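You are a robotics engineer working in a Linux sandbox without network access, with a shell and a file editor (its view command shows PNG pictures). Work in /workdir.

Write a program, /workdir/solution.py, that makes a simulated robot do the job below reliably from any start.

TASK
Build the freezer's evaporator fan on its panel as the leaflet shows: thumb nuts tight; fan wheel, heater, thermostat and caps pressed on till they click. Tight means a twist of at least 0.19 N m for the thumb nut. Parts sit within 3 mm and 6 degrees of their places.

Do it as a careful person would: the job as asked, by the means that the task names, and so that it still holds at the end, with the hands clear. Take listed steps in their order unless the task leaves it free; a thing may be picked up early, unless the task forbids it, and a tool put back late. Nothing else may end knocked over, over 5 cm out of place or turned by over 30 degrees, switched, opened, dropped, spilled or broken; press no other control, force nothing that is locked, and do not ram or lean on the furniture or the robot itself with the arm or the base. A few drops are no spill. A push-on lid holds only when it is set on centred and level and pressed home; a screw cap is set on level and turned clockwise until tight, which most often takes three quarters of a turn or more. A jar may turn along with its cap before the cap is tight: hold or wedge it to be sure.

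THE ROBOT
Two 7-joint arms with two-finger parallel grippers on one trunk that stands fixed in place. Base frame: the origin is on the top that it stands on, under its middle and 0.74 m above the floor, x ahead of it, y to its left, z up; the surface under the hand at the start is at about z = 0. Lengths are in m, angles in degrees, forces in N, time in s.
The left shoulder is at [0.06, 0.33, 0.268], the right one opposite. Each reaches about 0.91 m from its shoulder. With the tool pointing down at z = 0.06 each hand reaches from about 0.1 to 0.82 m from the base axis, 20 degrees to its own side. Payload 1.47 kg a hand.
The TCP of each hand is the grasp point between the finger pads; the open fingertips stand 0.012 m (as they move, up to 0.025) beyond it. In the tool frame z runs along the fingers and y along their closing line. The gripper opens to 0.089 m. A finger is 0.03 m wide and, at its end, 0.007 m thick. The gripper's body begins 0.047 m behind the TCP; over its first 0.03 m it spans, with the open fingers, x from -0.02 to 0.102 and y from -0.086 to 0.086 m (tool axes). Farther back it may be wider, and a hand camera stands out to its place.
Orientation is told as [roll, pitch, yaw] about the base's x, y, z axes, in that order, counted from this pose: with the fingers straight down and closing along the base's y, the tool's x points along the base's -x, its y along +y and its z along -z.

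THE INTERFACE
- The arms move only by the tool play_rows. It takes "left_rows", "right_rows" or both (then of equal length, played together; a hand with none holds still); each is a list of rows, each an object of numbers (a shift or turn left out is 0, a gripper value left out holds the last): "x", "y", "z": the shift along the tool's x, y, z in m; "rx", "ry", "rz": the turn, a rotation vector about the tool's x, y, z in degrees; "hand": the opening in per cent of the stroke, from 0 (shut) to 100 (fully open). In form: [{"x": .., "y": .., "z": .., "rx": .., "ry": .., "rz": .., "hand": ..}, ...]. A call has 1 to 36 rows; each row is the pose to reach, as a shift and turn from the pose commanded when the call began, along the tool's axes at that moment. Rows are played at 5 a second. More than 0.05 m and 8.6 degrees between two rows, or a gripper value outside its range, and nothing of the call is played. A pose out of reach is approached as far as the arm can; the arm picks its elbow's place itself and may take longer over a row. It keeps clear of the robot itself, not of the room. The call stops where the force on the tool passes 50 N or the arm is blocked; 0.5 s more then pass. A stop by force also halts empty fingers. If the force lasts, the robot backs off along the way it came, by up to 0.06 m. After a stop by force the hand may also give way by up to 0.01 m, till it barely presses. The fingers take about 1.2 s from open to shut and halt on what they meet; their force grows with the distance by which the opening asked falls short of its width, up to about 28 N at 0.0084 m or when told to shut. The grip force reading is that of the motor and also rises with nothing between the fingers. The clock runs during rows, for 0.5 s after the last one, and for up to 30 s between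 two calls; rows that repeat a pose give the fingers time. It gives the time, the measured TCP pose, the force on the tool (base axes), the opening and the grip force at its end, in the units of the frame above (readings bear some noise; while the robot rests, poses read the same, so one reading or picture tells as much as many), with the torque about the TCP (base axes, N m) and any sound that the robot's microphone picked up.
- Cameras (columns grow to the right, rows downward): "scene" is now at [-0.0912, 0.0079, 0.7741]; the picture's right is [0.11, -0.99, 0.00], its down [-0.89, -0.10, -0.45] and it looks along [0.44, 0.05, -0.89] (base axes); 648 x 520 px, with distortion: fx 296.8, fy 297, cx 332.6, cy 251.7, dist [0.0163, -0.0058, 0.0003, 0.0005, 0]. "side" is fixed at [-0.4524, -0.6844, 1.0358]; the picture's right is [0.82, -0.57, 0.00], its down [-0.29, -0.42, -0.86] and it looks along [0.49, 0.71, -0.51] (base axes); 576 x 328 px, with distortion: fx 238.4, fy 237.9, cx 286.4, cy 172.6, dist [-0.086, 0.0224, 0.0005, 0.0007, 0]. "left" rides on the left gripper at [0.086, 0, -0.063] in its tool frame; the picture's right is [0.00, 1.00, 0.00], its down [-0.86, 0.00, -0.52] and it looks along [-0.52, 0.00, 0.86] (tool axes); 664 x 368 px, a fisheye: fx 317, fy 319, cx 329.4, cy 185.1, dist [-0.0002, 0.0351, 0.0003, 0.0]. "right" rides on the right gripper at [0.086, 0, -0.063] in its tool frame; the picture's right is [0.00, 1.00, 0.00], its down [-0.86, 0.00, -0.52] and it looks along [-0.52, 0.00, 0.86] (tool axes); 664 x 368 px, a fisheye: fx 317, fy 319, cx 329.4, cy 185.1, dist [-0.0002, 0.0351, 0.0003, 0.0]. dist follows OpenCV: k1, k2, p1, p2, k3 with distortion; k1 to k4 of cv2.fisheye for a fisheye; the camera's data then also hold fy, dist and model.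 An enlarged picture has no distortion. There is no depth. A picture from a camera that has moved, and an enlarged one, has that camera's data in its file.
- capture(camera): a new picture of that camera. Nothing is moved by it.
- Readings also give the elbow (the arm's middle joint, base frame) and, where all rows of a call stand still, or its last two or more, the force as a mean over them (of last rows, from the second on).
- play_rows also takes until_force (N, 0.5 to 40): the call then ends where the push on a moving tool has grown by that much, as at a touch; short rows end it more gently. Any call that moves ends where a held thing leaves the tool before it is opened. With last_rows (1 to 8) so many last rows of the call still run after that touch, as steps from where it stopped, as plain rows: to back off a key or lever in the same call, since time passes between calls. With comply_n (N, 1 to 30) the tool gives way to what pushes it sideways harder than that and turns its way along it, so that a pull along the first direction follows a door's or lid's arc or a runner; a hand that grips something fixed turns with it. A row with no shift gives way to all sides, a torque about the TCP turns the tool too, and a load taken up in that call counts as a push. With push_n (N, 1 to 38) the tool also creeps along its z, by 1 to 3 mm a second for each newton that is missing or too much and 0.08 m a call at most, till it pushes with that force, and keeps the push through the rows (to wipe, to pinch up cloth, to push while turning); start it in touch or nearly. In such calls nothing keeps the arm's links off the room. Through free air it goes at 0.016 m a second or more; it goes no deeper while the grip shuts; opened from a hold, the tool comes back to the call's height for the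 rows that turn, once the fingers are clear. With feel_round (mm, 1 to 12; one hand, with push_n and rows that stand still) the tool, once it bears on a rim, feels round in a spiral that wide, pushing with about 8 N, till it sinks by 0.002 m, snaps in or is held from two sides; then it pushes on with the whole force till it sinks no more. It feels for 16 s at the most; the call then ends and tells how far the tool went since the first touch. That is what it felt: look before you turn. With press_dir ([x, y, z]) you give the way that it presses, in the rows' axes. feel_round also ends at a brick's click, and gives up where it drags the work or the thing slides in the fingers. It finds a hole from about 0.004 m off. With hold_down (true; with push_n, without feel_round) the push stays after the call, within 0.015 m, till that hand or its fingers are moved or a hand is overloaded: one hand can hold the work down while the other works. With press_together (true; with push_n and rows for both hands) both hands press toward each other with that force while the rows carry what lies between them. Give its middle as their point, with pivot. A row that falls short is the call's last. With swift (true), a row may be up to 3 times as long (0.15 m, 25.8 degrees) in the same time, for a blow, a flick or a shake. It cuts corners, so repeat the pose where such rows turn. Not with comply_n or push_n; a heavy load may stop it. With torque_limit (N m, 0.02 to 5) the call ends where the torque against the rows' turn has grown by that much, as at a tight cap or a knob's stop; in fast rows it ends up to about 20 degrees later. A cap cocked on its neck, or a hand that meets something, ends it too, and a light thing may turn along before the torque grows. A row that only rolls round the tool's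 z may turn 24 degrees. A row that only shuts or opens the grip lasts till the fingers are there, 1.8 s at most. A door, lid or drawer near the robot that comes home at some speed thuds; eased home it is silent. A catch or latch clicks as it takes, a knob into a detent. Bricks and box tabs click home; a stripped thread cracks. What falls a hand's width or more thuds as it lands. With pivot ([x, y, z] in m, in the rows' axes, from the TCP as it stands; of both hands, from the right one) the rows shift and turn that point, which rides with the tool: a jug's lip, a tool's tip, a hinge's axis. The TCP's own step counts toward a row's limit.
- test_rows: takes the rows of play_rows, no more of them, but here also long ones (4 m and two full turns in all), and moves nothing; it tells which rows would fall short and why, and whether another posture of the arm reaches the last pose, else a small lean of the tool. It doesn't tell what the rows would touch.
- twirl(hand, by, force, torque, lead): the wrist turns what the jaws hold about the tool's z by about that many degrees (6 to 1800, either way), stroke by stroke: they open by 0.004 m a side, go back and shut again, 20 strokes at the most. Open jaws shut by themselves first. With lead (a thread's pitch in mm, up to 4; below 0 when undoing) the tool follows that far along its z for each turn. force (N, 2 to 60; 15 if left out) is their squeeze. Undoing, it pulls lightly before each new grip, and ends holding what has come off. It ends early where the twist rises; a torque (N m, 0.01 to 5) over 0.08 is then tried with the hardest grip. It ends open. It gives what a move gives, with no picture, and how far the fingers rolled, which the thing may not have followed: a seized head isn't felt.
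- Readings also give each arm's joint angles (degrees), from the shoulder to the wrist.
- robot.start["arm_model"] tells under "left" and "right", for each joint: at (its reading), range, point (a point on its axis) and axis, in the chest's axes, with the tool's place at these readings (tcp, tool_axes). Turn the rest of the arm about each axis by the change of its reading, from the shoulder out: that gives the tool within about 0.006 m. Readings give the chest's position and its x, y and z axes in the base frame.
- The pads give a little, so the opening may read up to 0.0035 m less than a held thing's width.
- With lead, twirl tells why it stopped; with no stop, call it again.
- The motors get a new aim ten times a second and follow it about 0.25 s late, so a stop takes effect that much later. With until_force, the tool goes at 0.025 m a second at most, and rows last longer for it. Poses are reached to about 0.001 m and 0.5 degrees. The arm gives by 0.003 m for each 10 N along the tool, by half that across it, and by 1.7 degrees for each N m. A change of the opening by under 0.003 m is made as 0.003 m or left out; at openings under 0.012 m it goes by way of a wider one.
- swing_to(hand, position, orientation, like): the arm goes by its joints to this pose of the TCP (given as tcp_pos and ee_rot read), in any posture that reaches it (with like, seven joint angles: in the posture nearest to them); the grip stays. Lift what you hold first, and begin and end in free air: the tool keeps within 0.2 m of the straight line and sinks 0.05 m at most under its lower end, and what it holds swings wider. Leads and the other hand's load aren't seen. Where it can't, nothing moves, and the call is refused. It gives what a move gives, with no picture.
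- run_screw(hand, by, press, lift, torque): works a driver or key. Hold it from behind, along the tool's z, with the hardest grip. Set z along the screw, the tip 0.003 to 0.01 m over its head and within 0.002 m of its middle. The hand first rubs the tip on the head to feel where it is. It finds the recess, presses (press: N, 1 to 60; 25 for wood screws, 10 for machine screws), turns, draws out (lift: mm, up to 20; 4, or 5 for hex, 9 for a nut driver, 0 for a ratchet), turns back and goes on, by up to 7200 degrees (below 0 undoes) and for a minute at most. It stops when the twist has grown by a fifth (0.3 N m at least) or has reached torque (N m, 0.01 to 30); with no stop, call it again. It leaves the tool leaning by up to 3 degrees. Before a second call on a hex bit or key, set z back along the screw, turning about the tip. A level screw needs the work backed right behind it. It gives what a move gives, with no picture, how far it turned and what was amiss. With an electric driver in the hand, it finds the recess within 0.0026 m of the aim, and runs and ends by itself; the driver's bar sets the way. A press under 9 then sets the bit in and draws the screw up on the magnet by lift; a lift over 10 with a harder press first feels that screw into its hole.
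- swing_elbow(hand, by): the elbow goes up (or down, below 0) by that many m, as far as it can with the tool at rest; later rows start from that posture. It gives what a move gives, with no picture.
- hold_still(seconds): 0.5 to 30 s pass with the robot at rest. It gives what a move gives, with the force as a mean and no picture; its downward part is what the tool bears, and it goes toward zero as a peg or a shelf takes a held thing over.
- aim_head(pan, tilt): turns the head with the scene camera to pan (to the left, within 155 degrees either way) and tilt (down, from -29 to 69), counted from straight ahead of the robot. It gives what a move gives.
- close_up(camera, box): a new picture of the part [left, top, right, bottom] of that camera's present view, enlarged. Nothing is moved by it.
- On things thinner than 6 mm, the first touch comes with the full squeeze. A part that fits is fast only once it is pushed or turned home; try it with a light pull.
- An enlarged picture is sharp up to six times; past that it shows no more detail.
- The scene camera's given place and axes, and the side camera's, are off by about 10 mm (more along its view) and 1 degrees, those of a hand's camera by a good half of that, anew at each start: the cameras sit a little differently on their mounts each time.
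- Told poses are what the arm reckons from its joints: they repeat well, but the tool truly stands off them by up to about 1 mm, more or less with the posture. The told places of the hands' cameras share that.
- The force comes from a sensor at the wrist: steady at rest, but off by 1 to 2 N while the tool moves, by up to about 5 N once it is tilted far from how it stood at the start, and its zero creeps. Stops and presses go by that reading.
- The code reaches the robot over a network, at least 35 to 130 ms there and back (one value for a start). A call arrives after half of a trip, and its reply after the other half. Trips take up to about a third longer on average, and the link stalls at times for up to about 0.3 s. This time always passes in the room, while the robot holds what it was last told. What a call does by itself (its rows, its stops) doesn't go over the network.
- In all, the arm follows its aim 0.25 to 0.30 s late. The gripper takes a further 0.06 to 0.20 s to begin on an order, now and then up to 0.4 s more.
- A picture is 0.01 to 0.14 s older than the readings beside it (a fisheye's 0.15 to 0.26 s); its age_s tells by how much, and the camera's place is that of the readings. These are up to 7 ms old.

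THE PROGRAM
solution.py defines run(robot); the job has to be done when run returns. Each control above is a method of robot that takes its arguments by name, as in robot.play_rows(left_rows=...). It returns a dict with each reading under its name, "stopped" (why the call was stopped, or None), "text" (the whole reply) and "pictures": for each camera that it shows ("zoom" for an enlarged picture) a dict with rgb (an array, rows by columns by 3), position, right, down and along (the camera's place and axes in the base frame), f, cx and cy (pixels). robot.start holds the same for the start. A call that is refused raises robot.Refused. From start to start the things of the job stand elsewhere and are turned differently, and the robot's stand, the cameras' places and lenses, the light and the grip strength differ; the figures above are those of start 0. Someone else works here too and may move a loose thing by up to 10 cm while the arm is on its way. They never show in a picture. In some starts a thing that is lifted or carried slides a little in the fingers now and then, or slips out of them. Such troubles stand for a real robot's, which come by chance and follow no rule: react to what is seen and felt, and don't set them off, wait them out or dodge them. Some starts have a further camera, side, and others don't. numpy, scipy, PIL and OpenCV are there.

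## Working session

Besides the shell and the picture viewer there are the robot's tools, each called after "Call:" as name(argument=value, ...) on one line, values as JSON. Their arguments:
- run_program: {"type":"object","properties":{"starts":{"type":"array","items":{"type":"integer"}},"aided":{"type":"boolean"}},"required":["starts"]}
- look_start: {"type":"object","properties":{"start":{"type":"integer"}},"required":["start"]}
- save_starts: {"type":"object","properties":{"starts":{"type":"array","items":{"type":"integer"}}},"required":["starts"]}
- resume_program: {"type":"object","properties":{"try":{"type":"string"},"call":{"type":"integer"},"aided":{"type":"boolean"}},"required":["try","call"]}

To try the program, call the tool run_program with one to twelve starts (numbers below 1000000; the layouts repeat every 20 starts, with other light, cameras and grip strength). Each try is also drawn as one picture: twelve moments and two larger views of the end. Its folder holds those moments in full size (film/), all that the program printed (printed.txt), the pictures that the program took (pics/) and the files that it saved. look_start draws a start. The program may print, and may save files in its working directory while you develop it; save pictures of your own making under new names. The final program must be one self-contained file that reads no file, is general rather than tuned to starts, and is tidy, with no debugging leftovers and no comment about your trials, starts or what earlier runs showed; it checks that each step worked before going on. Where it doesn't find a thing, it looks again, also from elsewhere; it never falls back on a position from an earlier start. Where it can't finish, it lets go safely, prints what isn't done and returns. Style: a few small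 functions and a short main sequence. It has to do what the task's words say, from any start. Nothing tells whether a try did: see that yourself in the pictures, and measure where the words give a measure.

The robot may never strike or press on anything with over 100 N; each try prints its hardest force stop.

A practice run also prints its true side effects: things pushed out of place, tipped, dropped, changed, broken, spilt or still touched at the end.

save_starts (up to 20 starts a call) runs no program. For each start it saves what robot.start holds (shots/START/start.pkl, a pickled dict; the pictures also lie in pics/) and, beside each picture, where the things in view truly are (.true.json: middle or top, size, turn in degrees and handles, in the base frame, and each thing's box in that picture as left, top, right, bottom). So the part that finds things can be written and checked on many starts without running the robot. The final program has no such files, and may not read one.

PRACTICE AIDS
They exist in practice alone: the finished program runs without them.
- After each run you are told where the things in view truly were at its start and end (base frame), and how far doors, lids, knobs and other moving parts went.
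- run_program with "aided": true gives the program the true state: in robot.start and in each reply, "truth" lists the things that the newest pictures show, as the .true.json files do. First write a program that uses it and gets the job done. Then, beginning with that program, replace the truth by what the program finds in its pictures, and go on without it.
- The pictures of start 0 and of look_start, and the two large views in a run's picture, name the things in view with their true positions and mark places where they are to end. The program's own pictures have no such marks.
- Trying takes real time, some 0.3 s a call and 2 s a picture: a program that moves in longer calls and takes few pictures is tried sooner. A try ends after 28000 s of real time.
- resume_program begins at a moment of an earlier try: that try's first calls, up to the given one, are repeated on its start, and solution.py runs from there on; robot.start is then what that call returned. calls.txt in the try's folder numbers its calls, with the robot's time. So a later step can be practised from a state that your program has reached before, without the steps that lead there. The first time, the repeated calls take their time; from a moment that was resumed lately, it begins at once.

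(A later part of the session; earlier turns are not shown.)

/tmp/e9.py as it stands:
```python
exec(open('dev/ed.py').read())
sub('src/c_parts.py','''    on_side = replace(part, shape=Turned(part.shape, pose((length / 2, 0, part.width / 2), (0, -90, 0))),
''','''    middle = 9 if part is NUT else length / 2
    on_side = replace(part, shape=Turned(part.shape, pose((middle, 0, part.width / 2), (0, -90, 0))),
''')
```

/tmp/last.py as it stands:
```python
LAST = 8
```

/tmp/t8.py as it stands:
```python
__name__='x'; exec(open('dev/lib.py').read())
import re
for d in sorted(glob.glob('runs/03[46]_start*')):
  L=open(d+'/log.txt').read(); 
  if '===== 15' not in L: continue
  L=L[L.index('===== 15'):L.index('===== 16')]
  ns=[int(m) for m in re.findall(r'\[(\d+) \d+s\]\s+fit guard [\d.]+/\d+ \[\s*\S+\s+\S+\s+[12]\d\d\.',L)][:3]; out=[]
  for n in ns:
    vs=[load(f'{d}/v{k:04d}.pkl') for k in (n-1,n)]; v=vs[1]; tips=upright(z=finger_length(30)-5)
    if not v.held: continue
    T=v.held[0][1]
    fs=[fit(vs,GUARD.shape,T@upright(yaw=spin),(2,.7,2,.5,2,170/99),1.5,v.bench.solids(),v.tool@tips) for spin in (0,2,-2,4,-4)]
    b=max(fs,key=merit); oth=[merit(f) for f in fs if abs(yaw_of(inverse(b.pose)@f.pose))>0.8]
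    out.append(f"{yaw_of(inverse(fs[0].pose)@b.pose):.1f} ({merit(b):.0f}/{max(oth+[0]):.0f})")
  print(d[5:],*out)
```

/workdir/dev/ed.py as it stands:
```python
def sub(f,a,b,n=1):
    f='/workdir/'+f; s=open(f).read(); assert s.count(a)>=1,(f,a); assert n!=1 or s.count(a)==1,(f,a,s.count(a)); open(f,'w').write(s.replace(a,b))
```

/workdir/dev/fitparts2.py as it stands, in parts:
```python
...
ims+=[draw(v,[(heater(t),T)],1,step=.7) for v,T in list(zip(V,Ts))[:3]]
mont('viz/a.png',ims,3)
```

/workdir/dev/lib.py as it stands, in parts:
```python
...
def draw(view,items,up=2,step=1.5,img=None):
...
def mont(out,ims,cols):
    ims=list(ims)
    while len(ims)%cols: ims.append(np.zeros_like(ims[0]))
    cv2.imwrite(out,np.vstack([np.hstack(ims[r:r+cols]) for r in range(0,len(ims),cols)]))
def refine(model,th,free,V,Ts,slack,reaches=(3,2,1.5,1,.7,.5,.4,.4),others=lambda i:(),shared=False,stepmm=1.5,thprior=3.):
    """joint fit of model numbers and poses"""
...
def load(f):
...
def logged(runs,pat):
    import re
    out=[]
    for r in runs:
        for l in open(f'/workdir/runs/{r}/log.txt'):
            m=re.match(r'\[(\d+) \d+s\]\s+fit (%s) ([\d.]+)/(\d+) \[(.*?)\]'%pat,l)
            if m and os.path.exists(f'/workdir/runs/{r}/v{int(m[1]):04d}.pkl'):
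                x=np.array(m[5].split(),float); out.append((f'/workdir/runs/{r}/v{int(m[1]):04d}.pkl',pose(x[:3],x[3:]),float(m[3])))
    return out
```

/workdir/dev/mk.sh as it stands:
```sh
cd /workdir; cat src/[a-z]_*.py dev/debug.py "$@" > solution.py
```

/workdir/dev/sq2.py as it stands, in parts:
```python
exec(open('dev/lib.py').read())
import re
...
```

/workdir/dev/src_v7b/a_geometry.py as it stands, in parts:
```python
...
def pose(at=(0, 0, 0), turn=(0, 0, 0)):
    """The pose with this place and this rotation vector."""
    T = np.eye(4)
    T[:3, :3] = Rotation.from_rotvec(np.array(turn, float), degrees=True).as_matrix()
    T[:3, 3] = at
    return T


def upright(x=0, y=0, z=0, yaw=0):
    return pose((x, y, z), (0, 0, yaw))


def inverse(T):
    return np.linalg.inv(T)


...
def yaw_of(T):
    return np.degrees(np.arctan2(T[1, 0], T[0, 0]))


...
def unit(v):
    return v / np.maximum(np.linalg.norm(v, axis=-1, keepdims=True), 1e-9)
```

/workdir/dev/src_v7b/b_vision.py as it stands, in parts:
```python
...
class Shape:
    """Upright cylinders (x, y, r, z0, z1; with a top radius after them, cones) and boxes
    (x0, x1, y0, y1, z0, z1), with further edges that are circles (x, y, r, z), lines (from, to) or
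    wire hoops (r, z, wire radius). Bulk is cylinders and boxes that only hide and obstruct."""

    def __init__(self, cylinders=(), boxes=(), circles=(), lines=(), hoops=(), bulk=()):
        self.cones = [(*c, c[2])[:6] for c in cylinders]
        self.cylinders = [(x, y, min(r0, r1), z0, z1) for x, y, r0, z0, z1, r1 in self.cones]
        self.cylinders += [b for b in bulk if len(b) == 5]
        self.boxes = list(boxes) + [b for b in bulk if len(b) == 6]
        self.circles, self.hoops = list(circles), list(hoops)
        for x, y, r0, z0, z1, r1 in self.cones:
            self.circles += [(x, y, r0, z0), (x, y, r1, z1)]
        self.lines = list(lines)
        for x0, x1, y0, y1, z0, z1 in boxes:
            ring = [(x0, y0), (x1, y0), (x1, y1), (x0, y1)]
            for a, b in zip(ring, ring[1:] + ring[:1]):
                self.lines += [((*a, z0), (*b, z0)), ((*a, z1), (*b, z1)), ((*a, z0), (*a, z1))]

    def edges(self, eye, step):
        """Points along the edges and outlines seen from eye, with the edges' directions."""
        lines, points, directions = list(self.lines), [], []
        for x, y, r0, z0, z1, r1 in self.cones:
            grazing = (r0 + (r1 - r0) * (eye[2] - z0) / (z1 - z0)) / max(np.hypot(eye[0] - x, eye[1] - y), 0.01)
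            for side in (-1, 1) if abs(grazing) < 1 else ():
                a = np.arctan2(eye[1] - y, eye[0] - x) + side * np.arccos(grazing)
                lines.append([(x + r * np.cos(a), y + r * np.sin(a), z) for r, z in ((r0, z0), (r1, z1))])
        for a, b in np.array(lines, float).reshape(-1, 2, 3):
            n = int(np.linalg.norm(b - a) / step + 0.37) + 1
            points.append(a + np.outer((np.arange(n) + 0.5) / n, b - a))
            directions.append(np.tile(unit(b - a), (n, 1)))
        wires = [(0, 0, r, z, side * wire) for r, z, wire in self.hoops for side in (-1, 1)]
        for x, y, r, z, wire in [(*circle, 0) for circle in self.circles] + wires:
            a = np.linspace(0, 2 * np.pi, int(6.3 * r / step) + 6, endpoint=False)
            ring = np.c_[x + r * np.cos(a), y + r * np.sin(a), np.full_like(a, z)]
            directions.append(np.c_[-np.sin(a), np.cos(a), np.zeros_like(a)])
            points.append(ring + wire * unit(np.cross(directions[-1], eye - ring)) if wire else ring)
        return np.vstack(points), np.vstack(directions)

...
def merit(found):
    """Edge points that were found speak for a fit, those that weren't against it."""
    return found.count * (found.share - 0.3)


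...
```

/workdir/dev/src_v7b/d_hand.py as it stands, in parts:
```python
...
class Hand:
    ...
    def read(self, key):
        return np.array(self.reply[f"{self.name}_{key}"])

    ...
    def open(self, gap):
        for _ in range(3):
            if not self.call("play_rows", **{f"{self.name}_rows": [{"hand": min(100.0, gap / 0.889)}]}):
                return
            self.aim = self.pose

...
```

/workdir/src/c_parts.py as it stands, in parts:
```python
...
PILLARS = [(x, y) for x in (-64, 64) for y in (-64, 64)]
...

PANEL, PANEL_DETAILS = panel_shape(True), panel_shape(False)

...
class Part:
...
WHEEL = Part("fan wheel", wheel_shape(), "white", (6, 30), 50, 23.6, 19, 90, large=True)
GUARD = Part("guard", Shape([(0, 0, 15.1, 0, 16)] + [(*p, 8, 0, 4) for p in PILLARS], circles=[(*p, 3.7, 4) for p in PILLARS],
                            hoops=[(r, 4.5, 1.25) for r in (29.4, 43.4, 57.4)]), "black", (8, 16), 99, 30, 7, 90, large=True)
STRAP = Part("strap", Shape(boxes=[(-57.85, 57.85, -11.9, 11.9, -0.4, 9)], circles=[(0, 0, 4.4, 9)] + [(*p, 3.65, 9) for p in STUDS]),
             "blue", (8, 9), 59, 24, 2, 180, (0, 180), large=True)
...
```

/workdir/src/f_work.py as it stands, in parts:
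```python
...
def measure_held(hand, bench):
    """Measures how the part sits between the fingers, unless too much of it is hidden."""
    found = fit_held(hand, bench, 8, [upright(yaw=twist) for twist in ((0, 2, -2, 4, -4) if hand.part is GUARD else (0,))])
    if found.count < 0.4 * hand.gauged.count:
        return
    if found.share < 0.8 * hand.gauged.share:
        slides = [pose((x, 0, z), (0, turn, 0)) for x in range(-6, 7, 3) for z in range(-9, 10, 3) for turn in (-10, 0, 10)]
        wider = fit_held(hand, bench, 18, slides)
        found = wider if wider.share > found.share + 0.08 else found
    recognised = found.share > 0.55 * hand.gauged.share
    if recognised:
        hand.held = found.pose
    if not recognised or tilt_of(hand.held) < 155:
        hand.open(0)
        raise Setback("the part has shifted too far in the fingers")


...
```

```bash
cd /workdir; python3 - <<'E'
exec(open('dev/ed.py').read())
sub('src/b_vision.py','''(x0, x1, y0, y1, z0, z1), with further edges that are circles (x, y, r, z), lines (from, to) or
    wire hoops (r, z, wire radius). Bulk is cylinders and boxes that only hide and obstruct."""

    def __init__(self, cylinders=(), boxes=(), circles=(), lines=(), hoops=(), bulk=()):''','''(x0, x1, y0, y1, z0, z1), with further edges that are circles (x, y, r, z), lines (from, to), wire hoops
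    (r, z, wire radius) or rods (from, to, wire radius). Bulk is cylinders and boxes that only hide and obstruct."""

    def __init__(self, cylinders=(), boxes=(), circles=(), lines=(), hoops=(), rods=(), bulk=()):''')
sub('src/b_vision.py','''self.circles, self.hoops = list(circles), list(hoops)''','''self.circles, self.hoops, self.rods = list(circles), list(hoops), list(rods)''')
sub('src/b_vision.py','''        for a, b in np.array(lines, float)''','''        for a, b, wire in self.rods:
            across = wire * unit(np.cross(np.subtract(b, a), eye - a))
            lines += [(a + across, b + across), (a - across, b - across)]
        for a, b in np.array(lines, float)''')
sub('src/f_work.py','''[upright(yaw=twist) for twist in ((0, 2, -2, 4, -4) if hand.part is GUARD else (0,))])''','''[np.eye(4)])''')
E
cat > /tmp/t9.py <<'E'
__name__='x'; exec(open('dev/lib.py').read())
import re
def model(t):
    return Shape([(0, 0, 15.1, 0, 16)] + [(*p, 8, 0, 4) for p in PILLARS], circles=[(*p, 3.7, 4) for p in PILLARS],
       hoops=[(r, 4.5, 1.25) for r in (29.4, 43.4, 57.4)], rods=[((x*.19,y*.19,t['z0']),(x*.9,y*.9,t['z1']),t['r']) for x,y in PILLARS])
V,Ts=[],[]
for d in ('036_start36','036_start39','036_start43','036_start49','036_start59','034_start35'):
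  d='runs/'+d; L=open(d+'/log.txt').read(); L=L[L.index('===== 15'):L.index('===== 16')]
  for m in list(re.finditer(r'\[(\d+) \d+s\]\s+fit guard [\d.]+/\d+ \[(.*?)\]',L))[:3]:
    x=np.array(m[2].split(),float); V.append(load(f'{d}/v{int(m[1]):04d}.pkl')); Ts.append(pose(x[:3],x[3:]))
th,Ts=refine(model,dict(z0=2,z1=2,r=2),['z0','z1','r'],V,Ts,(.5,.5,.5,.3,.3,.3),reaches=(1.5,1,.7,.5,.4,.4))
mont('viz/a.png',[draw(V[k],[(model(th),Ts[k])],1) for k in (0,2,4,8)],2)
E
python3 /tmp/t9.py
```

```text
z0=1.98(0.06), z1=1.80(0.05), r=2.25(0.01)
hits [0.07 0.66 0.66 0.63 0.72 0.83 0.66 0.69 0.77 0.67 0.7  0.8  0.66 0.72 0.76 0.68 0.71 0.75]
```

View /workdir/viz/a.png

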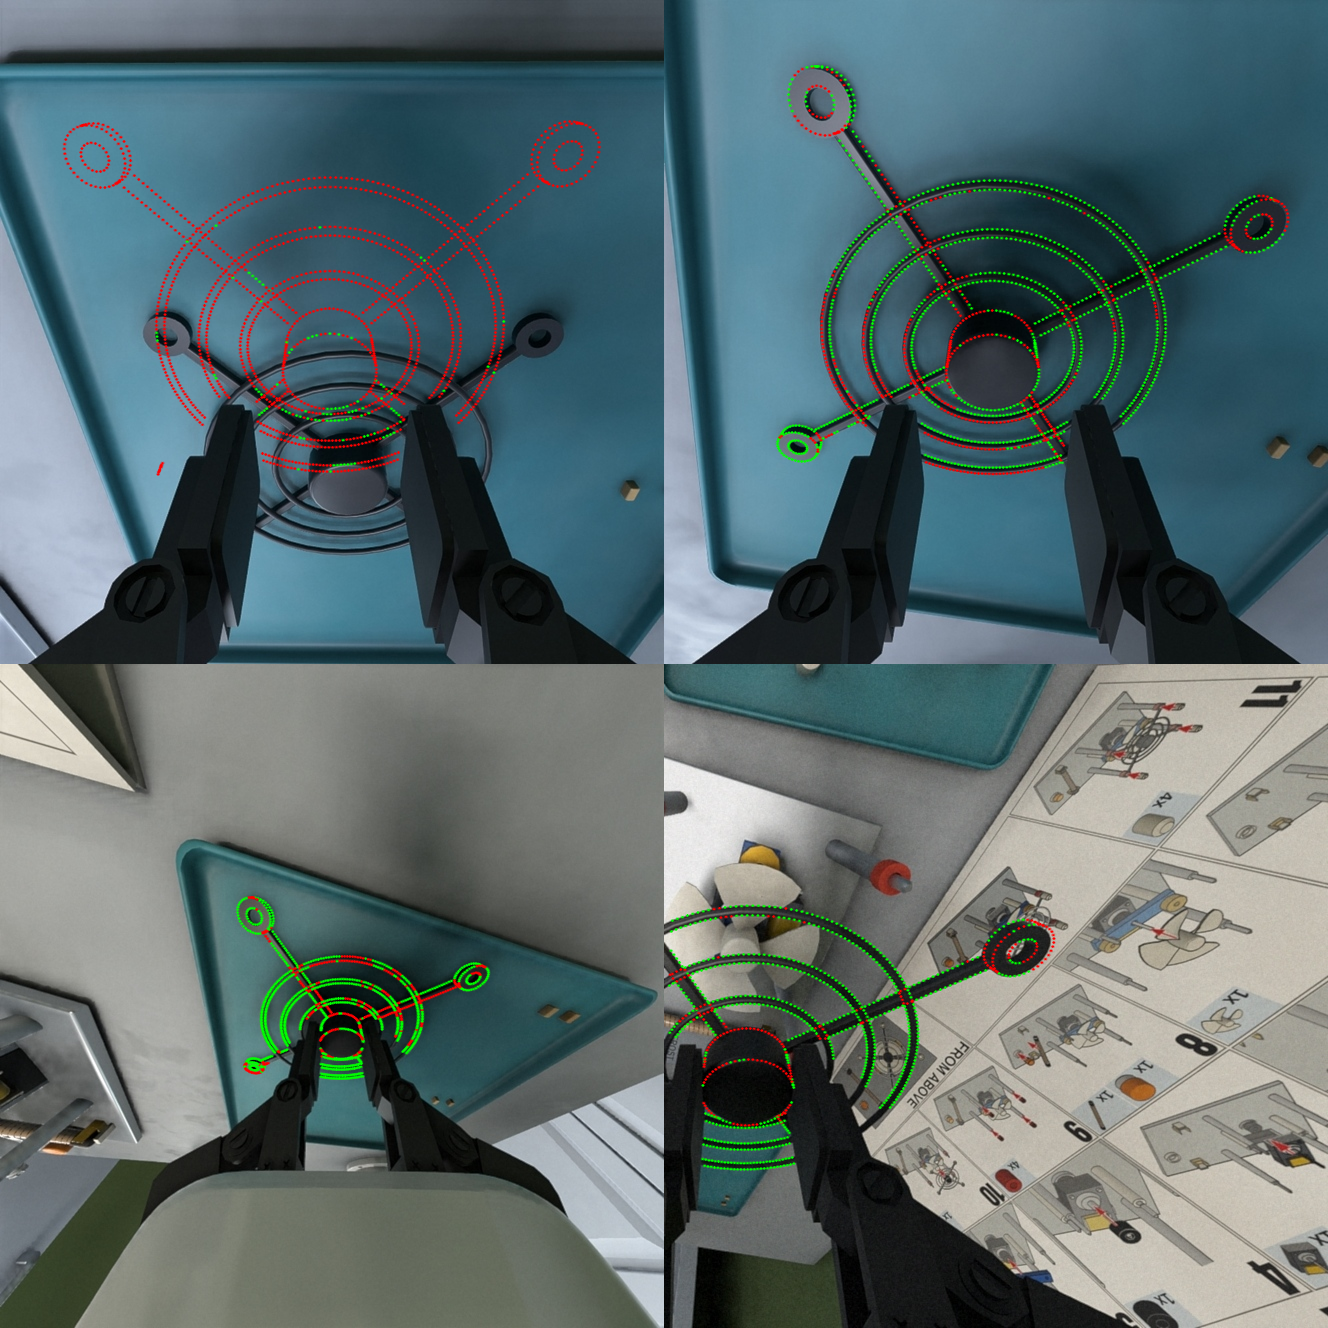

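```bash
cd /workdir; python3 - <<'E'
exec(open('dev/ed.py').read())
sub('src/c_parts.py','''GUARD = Part("guard", Shape([(0, 0, 15.1, 0, 16)] + [(*p, 8, 0, 4) for p in PILLARS], circles=[(*p, 3.7, 4) for p in PILLARS],
                            hoops=[(r, 4.5, 1.25) for r in (29.4, 43.4, 57.4)]), "black", (8, 16), 99, 30, 7, 90, large=True)
''','''GUARD = Part("guard", guard_shape(), "black", (8, 16), 99, 30, 7, 90, large=True)
''')
sub('src/c_parts.py','''PANEL, PANEL_DETAILS =''','''def guard_shape():
    return Shape([(0, 0, 15.1, 0, 16)] + [(*p, 8, 0, 4) for p in PILLARS], circles=[(*p, 3.7, 4) for p in PILLARS],
                 hoops=[(r, 4.5, 1.25) for r in (29.4, 43.4, 57.4)],
                 rods=[((0.19 * x, 0.19 * y, 2), (0.9 * x, 0.9 * y, 2), 2.2) for x, y in PILLARS])


PANEL, PANEL_DETAILS =''')
E
python3 - <<'E'
s=open('/tmp/t8.py').read()
s=s.replace('''out.append(f"{yaw_of(inverse(fs[0].pose)@b.pose):.1f} ({merit(b):.0f}/{max(oth+[0]):.0f})")''','''out.append(f"{yaw_of(inverse(T)@fs[0].pose):.1f} {yaw_of(inverse(fs[0].pose)@b.pose):.1f} s{fs[0].share:.2f} ({merit(b):.0f}/{max(oth+[0]):.0f}) |")''')
open('/tmp/t8.py','w').write(s)
E
python3 /tmp/t8.py
```

```text
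034_start20 -0.0 -0.0 s0.71 (505/394) | -0.0 -0.0 s0.73 (516/394) | -0.0 0.0 s0.72 (512/382) |
034_start23 0.1 0.0 s0.77 (598/454) | 0.0 0.0 s0.78 (615/462) | -0.0 0.0 s0.77 (597/432) |
034_start24 0.1 -0.0 s0.79 (597/469) | -0.0 -0.0 s0.80 (614/484) | 0.0 -0.0 s0.79 (599/469) |
034_start25 0.2 -0.0 s0.70 (503/361) | 0.2 -0.0 s0.68 (486/332) | 0.1 0.1 s0.69 (503/322) |
034_start26 -0.1 -0.0 s0.71 (503/395) | -0.1 0.0 s0.73 (519/394) | 0.1 0.0 s0.72 (517/403) |
034_start27 0.1 0.0 s0.74 (547/421) | 0.2 0.0 s0.73 (526/380) | 0.1 -0.0 s0.72 (515/363) |
034_start29 0.0 0.1 s0.71 (537/402) | 0.0 0.2 s0.73 (546/431) | 0.1 0.2 s0.71 (535/410) |
034_start30 -0.1 -0.0 s0.74 (562/431) | -0.1 -0.0 s0.76 (578/453) | -0.1 0.0 s0.74 (560/452) |
034_start32 0.6 -3.7 s0.36 (106/85) | 0.6 -3.7 s0.36 (108/86) | 0.0 -0.0 s0.81 (622/504) |
034_start33 0.1 -0.0 s0.74 (579/390) | 0.1 0.0 s0.75 (590/384) | 0.1 -0.0 s0.74 (570/352) |
034_start34 0.1 -0.0 s0.75 (576/389) | 0.0 0.0 s0.77 (607/449) | 0.1 0.0 s0.78 (609/419) |
034_start35 -0.1 -0.0 s0.73 (659/407) | -0.0 0.0 s0.74 (670/422) | -0.1 0.0 s0.73 (656/410) |
036_start36 0.0 -0.0 s0.73 (552/365) | 0.1 -0.0 s0.74 (560/384) | 0.0 0.0 s0.72 (544/371) |
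036_start37 0.1 -0.0 s0.74 (539/426) | 0.1 -0.0 s0.78 (576/456) | 0.1 0.0 s0.76 (562/429) |
036_start38 0.0 -0.0 s0.75 (551/452) | 0.0 -0.0 s0.76 (557/432) | -0.0 0.0 s0.77 (568/450) |
036_start39 0.0 -0.0 s0.76 (604/346) | 0.0 -0.0 s0.77 (621/358) | -0.0 -0.0 s0.77 (618/364) |
036_start42 0.1 0.0 s0.75 (546/420) | 0.0 0.0 s0.76 (562/438) | 0.0 0.0 s0.78 (586/432) |
036_start43 0.2 -0.0 s0.76 (599/421) | 0.0 -0.0 s0.78 (625/431) | 0.1 0.0 s0.76 (598/407) |
036_start44 0.2 -0.0 s0.78 (591/481) | 0.0 0.0 s0.78 (584/457) | 0.1 -0.0 s0.78 (585/479) |
036_start45 0.3 2.6 s0.53 (452/303) | 0.2 2.6 s0.60 (565/385) | 0.3 2.6 s0.61 (554/407) |
036_start49 0.1 0.0 s0.78 (611/444) | 0.0 -0.0 s0.78 (599/403) | 0.0 0.0 s0.78 (604/414) |
036_start51 0.2 0.0 s0.79 (602/482) | -0.0 0.0 s0.79 (602/471) | 0.0 -0.0 s0.79 (607/468) |
036_start59 0.2 -0.0 s0.74 (584/385) | 0.0 -0.0 s0.77 (617/436) | 0.0 -0.0 s0.77 (635/428) |
```

```bash
cd /workdir; python3 - <<'E'
exec(open('dev/ed.py').read())
sub('src/f_work.py','''[np.eye(4)])''','''[upright(yaw=twist) for twist in ((0, 2, -2, 4, -4) if hand.part is GUARD else (0,))])''')
E
python3 dev/res.py runs/036_start41/s_7.pkl dev/e9.py /tmp/last.py
```

```text
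call 284 done 7
```

Call:
resume_program(try="036_start41", call=284)

```text
start 41: the program ran to its end; ended at 886 s after 50 calls; force stops 0; side effects: none; picture: runs/038_start41/film.png
truly, at the start (base frame, m): fan panel middle [0.266, 0.055, 0.073], turned 13.0 degrees; motor bush middle [0.375, 0.446, 0.011], turned -90.0 degrees; motor bush middle [0.375, 0.388, 0.011], turned -90.0 degrees; fan motor middle [0.41, 0.303, 0.053], turned -90.0 degrees; long spacer middle [0.435, 0.449, 0.032], turned -90.0 degrees; long spacer middle [0.435, 0.394, 0.032], turned -90.0 degrees; motor strap middle [0.266, 0.327, 0.009], turned -90.0 degrees; fan guard middle [0.426, -0.24, 0.012], turned -90.0 degrees; red grommet middle [0.31, -0.384, 0.01], turned 134.0 degrees; red grommet middle [0.334, -0.336, 0.01], turned 144.0 degrees; red grommet middle [0.259, -0.298, 0.01], turned -132.0 degrees; red grommet middle [0.307, -0.3, 0.01], turned -101.0 degrees; thumb nut middle [0.317, 0.443, 0.011], turned -90.0 degrees; thumb nut middle [0.261, 0.442, 0.011], turned -90.0 degrees; evaporator fan wheel middle [0.27, -0.214, 0.019], turned -90.0 degrees; push cap middle [0.32, 0.358, 0.014], turned -90.0 degrees
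truly, at the end (base frame, m): fan panel middle [0.265, 0.055, 0.073], turned 13.0 degrees; motor bush middle [0.212, 0.042, 0.061], turned 39.0 degrees; motor bush middle [0.212, 0.042, 0.019], turned 83.0 degrees; fan motor middle [0.209, 0.056, 0.063], turned 13.0 degrees; long spacer middle [0.257, 0.054, 0.04], turned 163.0 degrees; long spacer middle [0.167, 0.032, 0.04], turned 118.0 degrees; motor strap middle [0.212, 0.042, 0.073], turned 13.0 degrees; fan guard middle [0.426, -0.24, 0.012], turned -90.0 degrees; red grommet middle [0.31, -0.384, 0.01], turned 134.0 degrees; red grommet middle [0.334, -0.336, 0.01], turned 144.0 degrees; red grommet middle [0.259, -0.298, 0.01], turned -132.0 degrees; red grommet middle [0.307, -0.3, 0.01], turned -101.0 degrees; thumb nut middle [0.257, 0.053, 0.084], turned 179.0 degrees; thumb nut middle [0.167, 0.032, 0.084], turned -94.0 degrees; evaporator fan wheel middle [0.27, -0.214, 0.019], turned -90.0 degrees; push cap middle [0.32, 0.358, 0.014], turned -90.0 degrees
[333] The fan is built.
```

```bash
cd /workdir; echo 'PLAN = [(6,130,55),(6,150,65),(6,200,40),(6,120,60)]' > /tmp/plan.py; sh dev/mk.sh dev/e9.py dev/e10.py /tmp/plan.py
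```

```text
(no output)
```

Call:
run_program(starts=[1,2,5,7,8,13])

```text
start 1: the program ran to its end; ended at 240 s after 99 calls; force stops 0; side effects: none; picture: runs/039_start1/film.png
truly, at the start (base frame, m): fan panel middle [0.266, 0.055, 0.073], turned 13.0 degrees; motor bush middle [0.375, 0.446, 0.011], turned -90.0 degrees; motor bush middle [0.375, 0.388, 0.011], turned -90.0 degrees; fan motor middle [0.41, 0.303, 0.053], turned -90.0 degrees; long spacer middle [0.435, 0.449, 0.032], turned -90.0 degrees; long spacer middle [0.435, 0.394, 0.032], turned -90.0 degrees; motor strap middle [0.266, 0.327, 0.009], turned -90.0 degrees; fan guard middle [0.426, -0.24, 0.012], turned -90.0 degrees; red grommet middle [0.31, -0.384, 0.01], turned 134.0 degrees; red grommet middle [0.334, -0.336, 0.01], turned 144.0 degrees; red grommet middle [0.259, -0.298, 0.01], turned -132.0 degrees; red grommet middle [0.307, -0.3, 0.01], turned -101.0 degrees; thumb nut middle [0.317, 0.443, 0.011], turned -90.0 degrees; thumb nut middle [0.261, 0.442, 0.011], turned -90.0 degrees; evaporator fan wheel middle [0.27, -0.214, 0.019], turned -90.0 degrees; push cap middle [0.32, 0.358, 0.014], turned -90.0 degrees
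truly, at the end (base frame, m): fan panel middle [0.266, 0.055, 0.073], turned 13.0 degrees; motor bush middle [0.375, 0.446, 0.011], turned -90.0 degrees; motor bush middle [0.375, 0.388, 0.011], turned -90.0 degrees; fan motor middle [0.41, 0.303, 0.053], turned -90.0 degrees; long spacer middle [0.435, 0.449, 0.032], turned -90.0 degrees; long spacer middle [0.435, 0.394, 0.032], turned -90.0 degrees; motor strap middle [0.266, 0.327, 0.009], turned -90.0 degrees; fan guard middle [0.426, -0.24, 0.012], turned -90.0 degrees; red grommet middle [0.31, -0.384, 0.01], turned 134.0 degrees; red grommet middle [0.334, -0.336, 0.01], turned 144.0 degrees; red grommet middle [0.259, -0.298, 0.01], turned -132.0 degrees; red grommet middle [0.307, -0.3, 0.01], turned -101.0 degrees; thumb nut middle [0.317, 0.46, 0.011], turned 152.0 degrees; thumb nut middle [0.252, 0.422, 0.011], turned 71.0 degrees; evaporator fan wheel middle [0.27, -0.214, 0.019], turned -90.0 degrees; push cap middle [0.32, 0.358, 0.014], turned -90.0 degrees
[40] EXP thumb nut 0 [(0, 0, [316.0, 450.0, 4.0], 0)]
[56] EXP thumb nut 0 [(0, 0, [318.0, 458.0, 4.0], 0)]
[82] EXP thumb nut 0 [(0, 0, [285.0, 436.0, 4.0], 0)]
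[98] EXP thumb nut 0 [(0, 0, [252.0, 420.0, 4.0], 0)]

start 2: the program ran to its end; ended at 608 s after 272 calls; force stops 0; side effects: none; picture: runs/039_start2/film.png
truly, at the start (base frame, m): fan panel middle [0.232, 0.028, 0.073], turned -170.0 degrees; motor bush middle [0.363, 0.401, 0.011], turned -101.0 degrees; motor bush middle [0.352, 0.344, 0.011], turned -101.0 degrees; fan motor middle [0.37, 0.255, 0.053], turned -101.0 degrees; long spacer middle [0.423, 0.392, 0.032], turned -101.0 degrees; long spacer middle [0.412, 0.338, 0.032], turned -101.0 degrees; motor strap middle [0.233, 0.306, 0.009], turned -101.0 degrees; fan guard middle [0.426, -0.24, 0.012], turned -90.0 degrees; red grommet middle [0.294, -0.334, 0.01], turned -153.0 degrees; red grommet middle [0.319, -0.397, 0.01], turned -119.0 degrees; red grommet middle [0.374, -0.338, 0.01], turned -23.0 degrees; red grommet middle [0.279, -0.389, 0.01], turned -7.0 degrees; thumb nut middle [0.306, 0.409, 0.011], turned -101.0 degrees; thumb nut middle [0.251, 0.42, 0.011], turned -101.0 degrees; evaporator fan wheel middle [0.27, -0.214, 0.019], turned -90.0 degrees; push cap middle [0.293, 0.325, 0.014], turned -101.0 degrees
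truly, at the end (base frame, m): fan panel middle [0.232, 0.028, 0.073], turned -170.0 degrees; motor bush middle [0.363, 0.401, 0.011], turned -101.0 degrees; motor bush middle [0.352, 0.345, 0.011], turned -101.0 degrees; fan motor middle [0.37, 0.255, 0.053], turned -101.0 degrees; long spacer middle [0.423, 0.392, 0.032], turned -101.0 degrees; long spacer middle [0.412, 0.338, 0.032], turned -101.0 degrees; motor strap middle [0.233, 0.306, 0.009], turned -101.0 degrees; fan guard middle [0.426, -0.24, 0.012], turned -90.0 degrees; red grommet middle [0.294, -0.334, 0.01], turned -153.0 degrees; red grommet middle [0.319, -0.397, 0.01], turned -119.0 degrees; red grommet middle [0.374, -0.338, 0.01], turned -23.0 degrees; red grommet middle [0.279, -0.389, 0.01], turned -7.0 degrees; thumb nut middle [0.302, 0.44, 0.016], turned 172.0 degrees; thumb nut middle [0.31, 0.403, 0.011], turned -109.0 degrees; evaporator fan wheel middle [0.27, -0.214, 0.019], turned -90.0 degrees; push cap middle [0.293, 0.326, 0.014], turned -101.0 degrees
[40] EXP thumb nut 0 [(0, 0, [251.0, 420.0, 4.0], 0), (0, 0, [301.0, 421.0, 4.0], 0)]
[66] EXP thumb nut 0 [(-20, 360, [266.0, 419.0, 4.0], 0)]
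[98] EXP thumb nut 1 [(-20, 360, [314.0, 371.0, 4.0], 0)]
[128] EXP thumb nut 2 [(0, 0, [312.0, 385.0, 4.0], 0)]
[134] thumb nut the part lies otherwise than it seemed
[152] EXP thumb nut 0 [(-20, 360, [299.0, 446.0, 4.0], 0)]
[158] thumb nut: the part is not where it was
[185] EXP thumb nut 1 [(0, 0, [312.0, 385.0, 4.0], 0)]
[204] EXP thumb nut 0 [(-30, 0, [251.0, 398.0, 4.0], 0), (-20, 360, [301.0, 440.0, 4.0], 0)]
[226] EXP thumb nut 1 [(-20, 360, [314.0, 395.0, 3.0], 0), (-20, 360, [301.0, 440.0, 4.0], 0)]
[271] EXP thumb nut 2 [(0, 0, [309.0, 404.0, 4.0], 0)]

start 5: the program ran to its end; ended at 460 s after 219 calls; force stops 0; side effects: none; picture: runs/039_start5/film.png
truly, at the start (base frame, m): fan panel middle [0.356, 0.07, 0.073], turned -176.0 degrees; motor bush middle [0.343, 0.432, 0.011], turned -84.0 degrees; motor bush middle [0.349, 0.374, 0.011], turned -84.0 degrees; fan motor middle [0.391, 0.293, 0.053], turned -84.0 degrees; long spacer middle [0.403, 0.44, 0.032], turned -84.0 degrees; long spacer middle [0.408, 0.385, 0.032], turned -84.0 degrees; motor strap middle [0.245, 0.304, 0.009], turned -84.0 degrees; fan guard middle [0.426, -0.24, 0.012], turned -90.0 degrees; red grommet middle [0.277, -0.288, 0.01], turned 59.0 degrees; red grommet middle [0.237, -0.339, 0.01], turned 177.0 degrees; red grommet middle [0.368, -0.345, 0.01], turned 121.0 degrees; red grommet middle [0.271, -0.341, 0.01], turned -90.0 degrees; thumb nut middle [0.286, 0.423, 0.011], turned -84.0 degrees; thumb nut middle [0.23, 0.418, 0.011], turned -84.0 degrees; evaporator fan wheel middle [0.27, -0.214, 0.019], turned -90.0 degrees; push cap middle [0.297, 0.339, 0.014], turned -84.0 degrees
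truly, at the end (base frame, m): fan panel middle [0.356, 0.07, 0.073], turned -176.0 degrees; motor bush middle [0.343, 0.432, 0.011], turned -84.0 degrees; motor bush middle [0.349, 0.374, 0.011], turned -84.0 degrees; fan motor middle [0.391, 0.293, 0.053], turned -84.0 degrees; long spacer middle [0.403, 0.44, 0.032], turned -84.0 degrees; long spacer middle [0.408, 0.385, 0.032], turned -84.0 degrees; motor strap middle [0.246, 0.304, 0.009], turned -84.0 degrees; fan guard middle [0.426, -0.24, 0.012], turned -90.0 degrees; red grommet middle [0.277, -0.288, 0.01], turned 59.0 degrees; red grommet middle [0.237, -0.339, 0.01], turned 177.0 degrees; red grommet middle [0.368, -0.345, 0.01], turned 121.0 degrees; red grommet middle [0.271, -0.341, 0.01], turned -90.0 degrees; thumb nut middle [0.299, 0.333, 0.011], turned -123.0 degrees; thumb nut middle [0.23, 0.418, 0.011], turned -84.0 degrees; evaporator fan wheel middle [0.27, -0.214, 0.019], turned -90.0 degrees; push cap middle [0.306, 0.42, 0.014], turned -1.0 degrees
[40] EXP thumb nut 0 [(0, 0, [230.0, 418.0, 4.0], 0), (-20, 360, [299.0, 416.0, 4.0], 0)]
[51] thumb nut: the part slipped out of the fingers
[53] EXP thumb nut 1 [(0, 0, [230.0, 418.0, 3.0], 0), (0, 0, [300.0, 396.0, 4.0], 0)]
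[69] EXP thumb nut 0 [(-20, 360, [300.0, 361.0, 4.0], 0)]
[89] EXP thumb nut 1 [(-20, 360, [284.0, 420.0, 4.0], 0)]
[109] EXP thumb nut 2 [(-20, 360, [300.0, 346.0, 4.0], 0)]
[139] EXP thumb nut 3 [(0, 0, [299.0, 333.0, 4.0], 0)]
[155] EXP thumb nut 0 [(0, 0, [300.0, 366.0, 4.0], 0)]
[171] EXP thumb nut 0 [(-30, 0, [309.0, 354.0, 4.0], 0)]
[191] EXP thumb nut 1 [(-20, 360, [301.0, 340.0, 3.0], 0)]
[197] thumb nut: the part lies otherwise than it seemed
[198] EXP thumb nut 2 [(-20, 360, [301.0, 341.0, 2.0], 0)]
[218] EXP thumb nut 3 [(0, 0, [299.0, 333.0, 4.0], 0)]

start 7: the program ran to its end; ended at 289 s after 127 calls; force stops 0; side effects: none; picture: runs/039_start7/film.png
truly, at the start (base frame, m): fan panel middle [0.337, 0.034, 0.073], turned -169.0 degrees; motor bush middle [0.322, 0.446, 0.011], turned -83.0 degrees; motor bush middle [0.329, 0.388, 0.011], turned -83.0 degrees; fan motor middle [0.373, 0.308, 0.053], turned -83.0 degrees; long spacer middle [0.381, 0.455, 0.032], turned -83.0 degrees; long spacer middle [0.388, 0.4, 0.032], turned -83.0 degrees; motor strap middle [0.227, 0.315, 0.009], turned -83.0 degrees; fan guard middle [0.426, -0.24, 0.012], turned -90.0 degrees; red grommet middle [0.402, -0.336, 0.01], turned -91.0 degrees; red grommet middle [0.407, -0.139, 0.006], turned 95.0 degrees; red grommet middle [0.278, -0.397, 0.01], turned 128.0 degrees; red grommet middle [0.261, -0.305, 0.01], turned 8.0 degrees; thumb nut middle [0.265, 0.436, 0.011], turned -83.0 degrees; thumb nut middle [0.209, 0.429, 0.011], turned -83.0 degrees; evaporator fan wheel middle [0.27, -0.214, 0.019], turned -90.0 degrees; push cap middle [0.278, 0.352, 0.014], turned -83.0 degrees
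truly, at the end (base frame, m): fan panel middle [0.337, 0.034, 0.073], turned -169.0 degrees; motor bush middle [0.322, 0.446, 0.011], turned -83.0 degrees; motor bush middle [0.329, 0.388, 0.011], turned -83.0 degrees; fan motor middle [0.373, 0.308, 0.053], turned -83.0 degrees; long spacer middle [0.381, 0.455, 0.032], turned -83.0 degrees; long spacer middle [0.388, 0.4, 0.032], turned -83.0 degrees; motor strap middle [0.227, 0.315, 0.009], turned -83.0 degrees; fan guard middle [0.426, -0.24, 0.012], turned -90.0 degrees; red grommet middle [0.402, -0.336, 0.01], turned -91.0 degrees; red grommet middle [0.407, -0.139, 0.006], turned 95.0 degrees; red grommet middle [0.278, -0.397, 0.01], turned 128.0 degrees; red grommet middle [0.261, -0.305, 0.01], turned 8.0 degrees; thumb nut middle [0.259, 0.414, 0.011], turned -9.0 degrees; thumb nut middle [0.199, 0.434, 0.011], turned 165.0 degrees; evaporator fan wheel middle [0.27, -0.214, 0.019], turned -90.0 degrees; push cap middle [0.278, 0.352, 0.014], turned -83.0 degrees
[50] EXP thumb nut 0 [(0, 0, [261.0, 446.0, 4.0], 0)]
[76] EXP thumb nut 0 [(0, 0, [200.0, 433.0, 4.0], 0)]
[87] thumb nut the part lies otherwise than it seemed
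[110] EXP thumb nut 0 [(0, 0, [281.0, 420.0, 4.0], 0)]
[126] EXP thumb nut 0 [(0, 0, [259.0, 414.0, 4.0], 0)]

start 8: the program ran to its end; ended at 265 s after 121 calls; force stops 0; side effects: none; picture: runs/039_start8/film.png
truly, at the start (base frame, m): fan panel middle [0.368, 0.026, 0.073], turned -95.0 degrees; motor bush middle [0.388, 0.453, 0.011], turned -99.0 degrees; motor bush middle [0.379, 0.395, 0.011], turned -99.0 degrees; fan motor middle [0.4, 0.306, 0.053], turned -99.0 degrees; long spacer middle [0.447, 0.446, 0.032], turned -99.0 degrees; long spacer middle [0.439, 0.391, 0.032], turned -99.0 degrees; motor strap middle [0.261, 0.352, 0.009], turned -99.0 degrees; fan guard middle [0.426, -0.24, 0.012], turned -90.0 degrees; red grommet middle [0.286, -0.291, 0.01], turned -95.0 degrees; red grommet middle [0.283, -0.393, 0.01], turned -123.0 degrees; red grommet middle [0.248, -0.305, 0.01], turned -117.0 degrees; red grommet middle [0.271, -0.341, 0.01], turned -90.0 degrees; thumb nut middle [0.33, 0.458, 0.011], turned -99.0 degrees; thumb nut middle [0.274, 0.467, 0.011], turned -99.0 degrees; evaporator fan wheel middle [0.27, -0.214, 0.019], turned -90.0 degrees; push cap middle [0.32, 0.374, 0.014], turned -99.0 degrees
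truly, at the end (base frame, m): fan panel middle [0.368, 0.026, 0.073], turned -95.0 degrees; motor bush middle [0.388, 0.453, 0.011], turned -99.0 degrees; motor bush middle [0.379, 0.395, 0.011], turned -99.0 degrees; fan motor middle [0.4, 0.306, 0.053], turned -99.0 degrees; long spacer middle [0.447, 0.446, 0.032], turned -99.0 degrees; long spacer middle [0.439, 0.391, 0.032], turned -99.0 degrees; motor strap middle [0.261, 0.352, 0.009], turned -99.0 degrees; fan guard middle [0.426, -0.24, 0.012], turned -90.0 degrees; red grommet middle [0.286, -0.291, 0.01], turned -95.0 degrees; red grommet middle [0.283, -0.393, 0.01], turned -123.0 degrees; red grommet middle [0.248, -0.305, 0.01], turned -117.0 degrees; red grommet middle [0.271, -0.341, 0.01], turned -90.0 degrees; thumb nut middle [0.343, 0.46, 0.011], turned 14.0 degrees; thumb nut middle [0.281, 0.459, 0.011], turned -161.0 degrees; evaporator fan wheel middle [0.27, -0.214, 0.019], turned -90.0 degrees; push cap middle [0.32, 0.374, 0.014], turned -99.0 degrees
[40] EXP thumb nut 0 [(0, 0, [335.0, 464.0, 4.0], 0)]
[43] thumb nut things no longer lie as they did
[50] thumb nut the part lies otherwise than it seemed
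[68] EXP thumb nut 0 [(0, 0, [336.0, 461.0, 4.0], 0)]
[74] thumb nut the part lies otherwise than it seemed
[86] thumb nut the part slipped out of the fingers
[104] EXP thumb nut 0 [(0, 0, [344.0, 459.0, 4.0], 0)]
[120] EXP thumb nut 0 [(0, 0, [282.0, 459.0, 4.0], 0)]

start 13: the program ran to its end; ended at 245 s after 107 calls; force stops 0; side effects: none; picture: runs/039_start13/film.png
truly, at the start (base frame, m): fan panel middle [0.346, 0.053, 0.073], turned 178.0 degrees; motor bush middle [0.332, 0.443, 0.011], turned -82.0 degrees; motor bush middle [0.339, 0.385, 0.011], turned -82.0 degrees; fan motor middle [0.384, 0.305, 0.053], turned -82.0 degrees; long spacer middle [0.391, 0.453, 0.032], turned -82.0 degrees; long spacer middle [0.398, 0.398, 0.032], turned -82.0 degrees; motor strap middle [0.238, 0.311, 0.009], turned -82.0 degrees; fan guard middle [0.426, -0.24, 0.012], turned -90.0 degrees; red grommet middle [0.311, -0.298, 0.01], turned -90.0 degrees; red grommet middle [0.269, -0.128, 0.006], turned -89.0 degrees; red grommet middle [0.271, -0.298, 0.01], turned -90.0 degrees; red grommet middle [0.271, -0.341, 0.01], turned -90.0 degrees; thumb nut middle [0.275, 0.432, 0.011], turned -82.0 degrees; thumb nut middle [0.219, 0.425, 0.011], turned -82.0 degrees; evaporator fan wheel middle [0.257, -0.214, 0.019], turned -94.0 degrees; push cap middle [0.289, 0.348, 0.014], turned -82.0 degrees
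truly, at the end (base frame, m): fan panel middle [0.346, 0.053, 0.073], turned 178.0 degrees; motor bush middle [0.332, 0.443, 0.011], turned -82.0 degrees; motor bush middle [0.339, 0.385, 0.011], turned -82.0 degrees; fan motor middle [0.384, 0.305, 0.053], turned -82.0 degrees; long spacer middle [0.391, 0.453, 0.032], turned -82.0 degrees; long spacer middle [0.398, 0.398, 0.032], turned -82.0 degrees; motor strap middle [0.238, 0.311, 0.009], turned -82.0 degrees; fan guard middle [0.426, -0.24, 0.012], turned -90.0 degrees; red grommet middle [0.311, -0.298, 0.01], turned -90.0 degrees; red grommet middle [0.269, -0.128, 0.006], turned -89.0 degrees; red grommet middle [0.271, -0.298, 0.01], turned -90.0 degrees; red grommet middle [0.271, -0.341, 0.01], turned -90.0 degrees; thumb nut middle [0.293, 0.387, 0.011], turned -120.0 degrees; thumb nut middle [0.219, 0.425, 0.011], turned -82.0 degrees; evaporator fan wheel middle [0.257, -0.214, 0.019], turned -94.0 degrees; push cap middle [0.289, 0.348, 0.014], turned -82.0 degrees
[40] EXP thumb nut 0 [(0, 0, [274.0, 407.0, 4.0], 0)]
[66] EXP thumb nut 0 [(0, 0, [297.0, 414.0, 3.0], 0)]
[82] EXP thumb nut 0 [(0, 0, [313.0, 390.0, 4.0], 0)]
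[88] thumb nut the part lies otherwise than it seemed
[106] EXP thumb nut 0 [(0, 0, [295.0, 387.0, 4.0], 0)]
```

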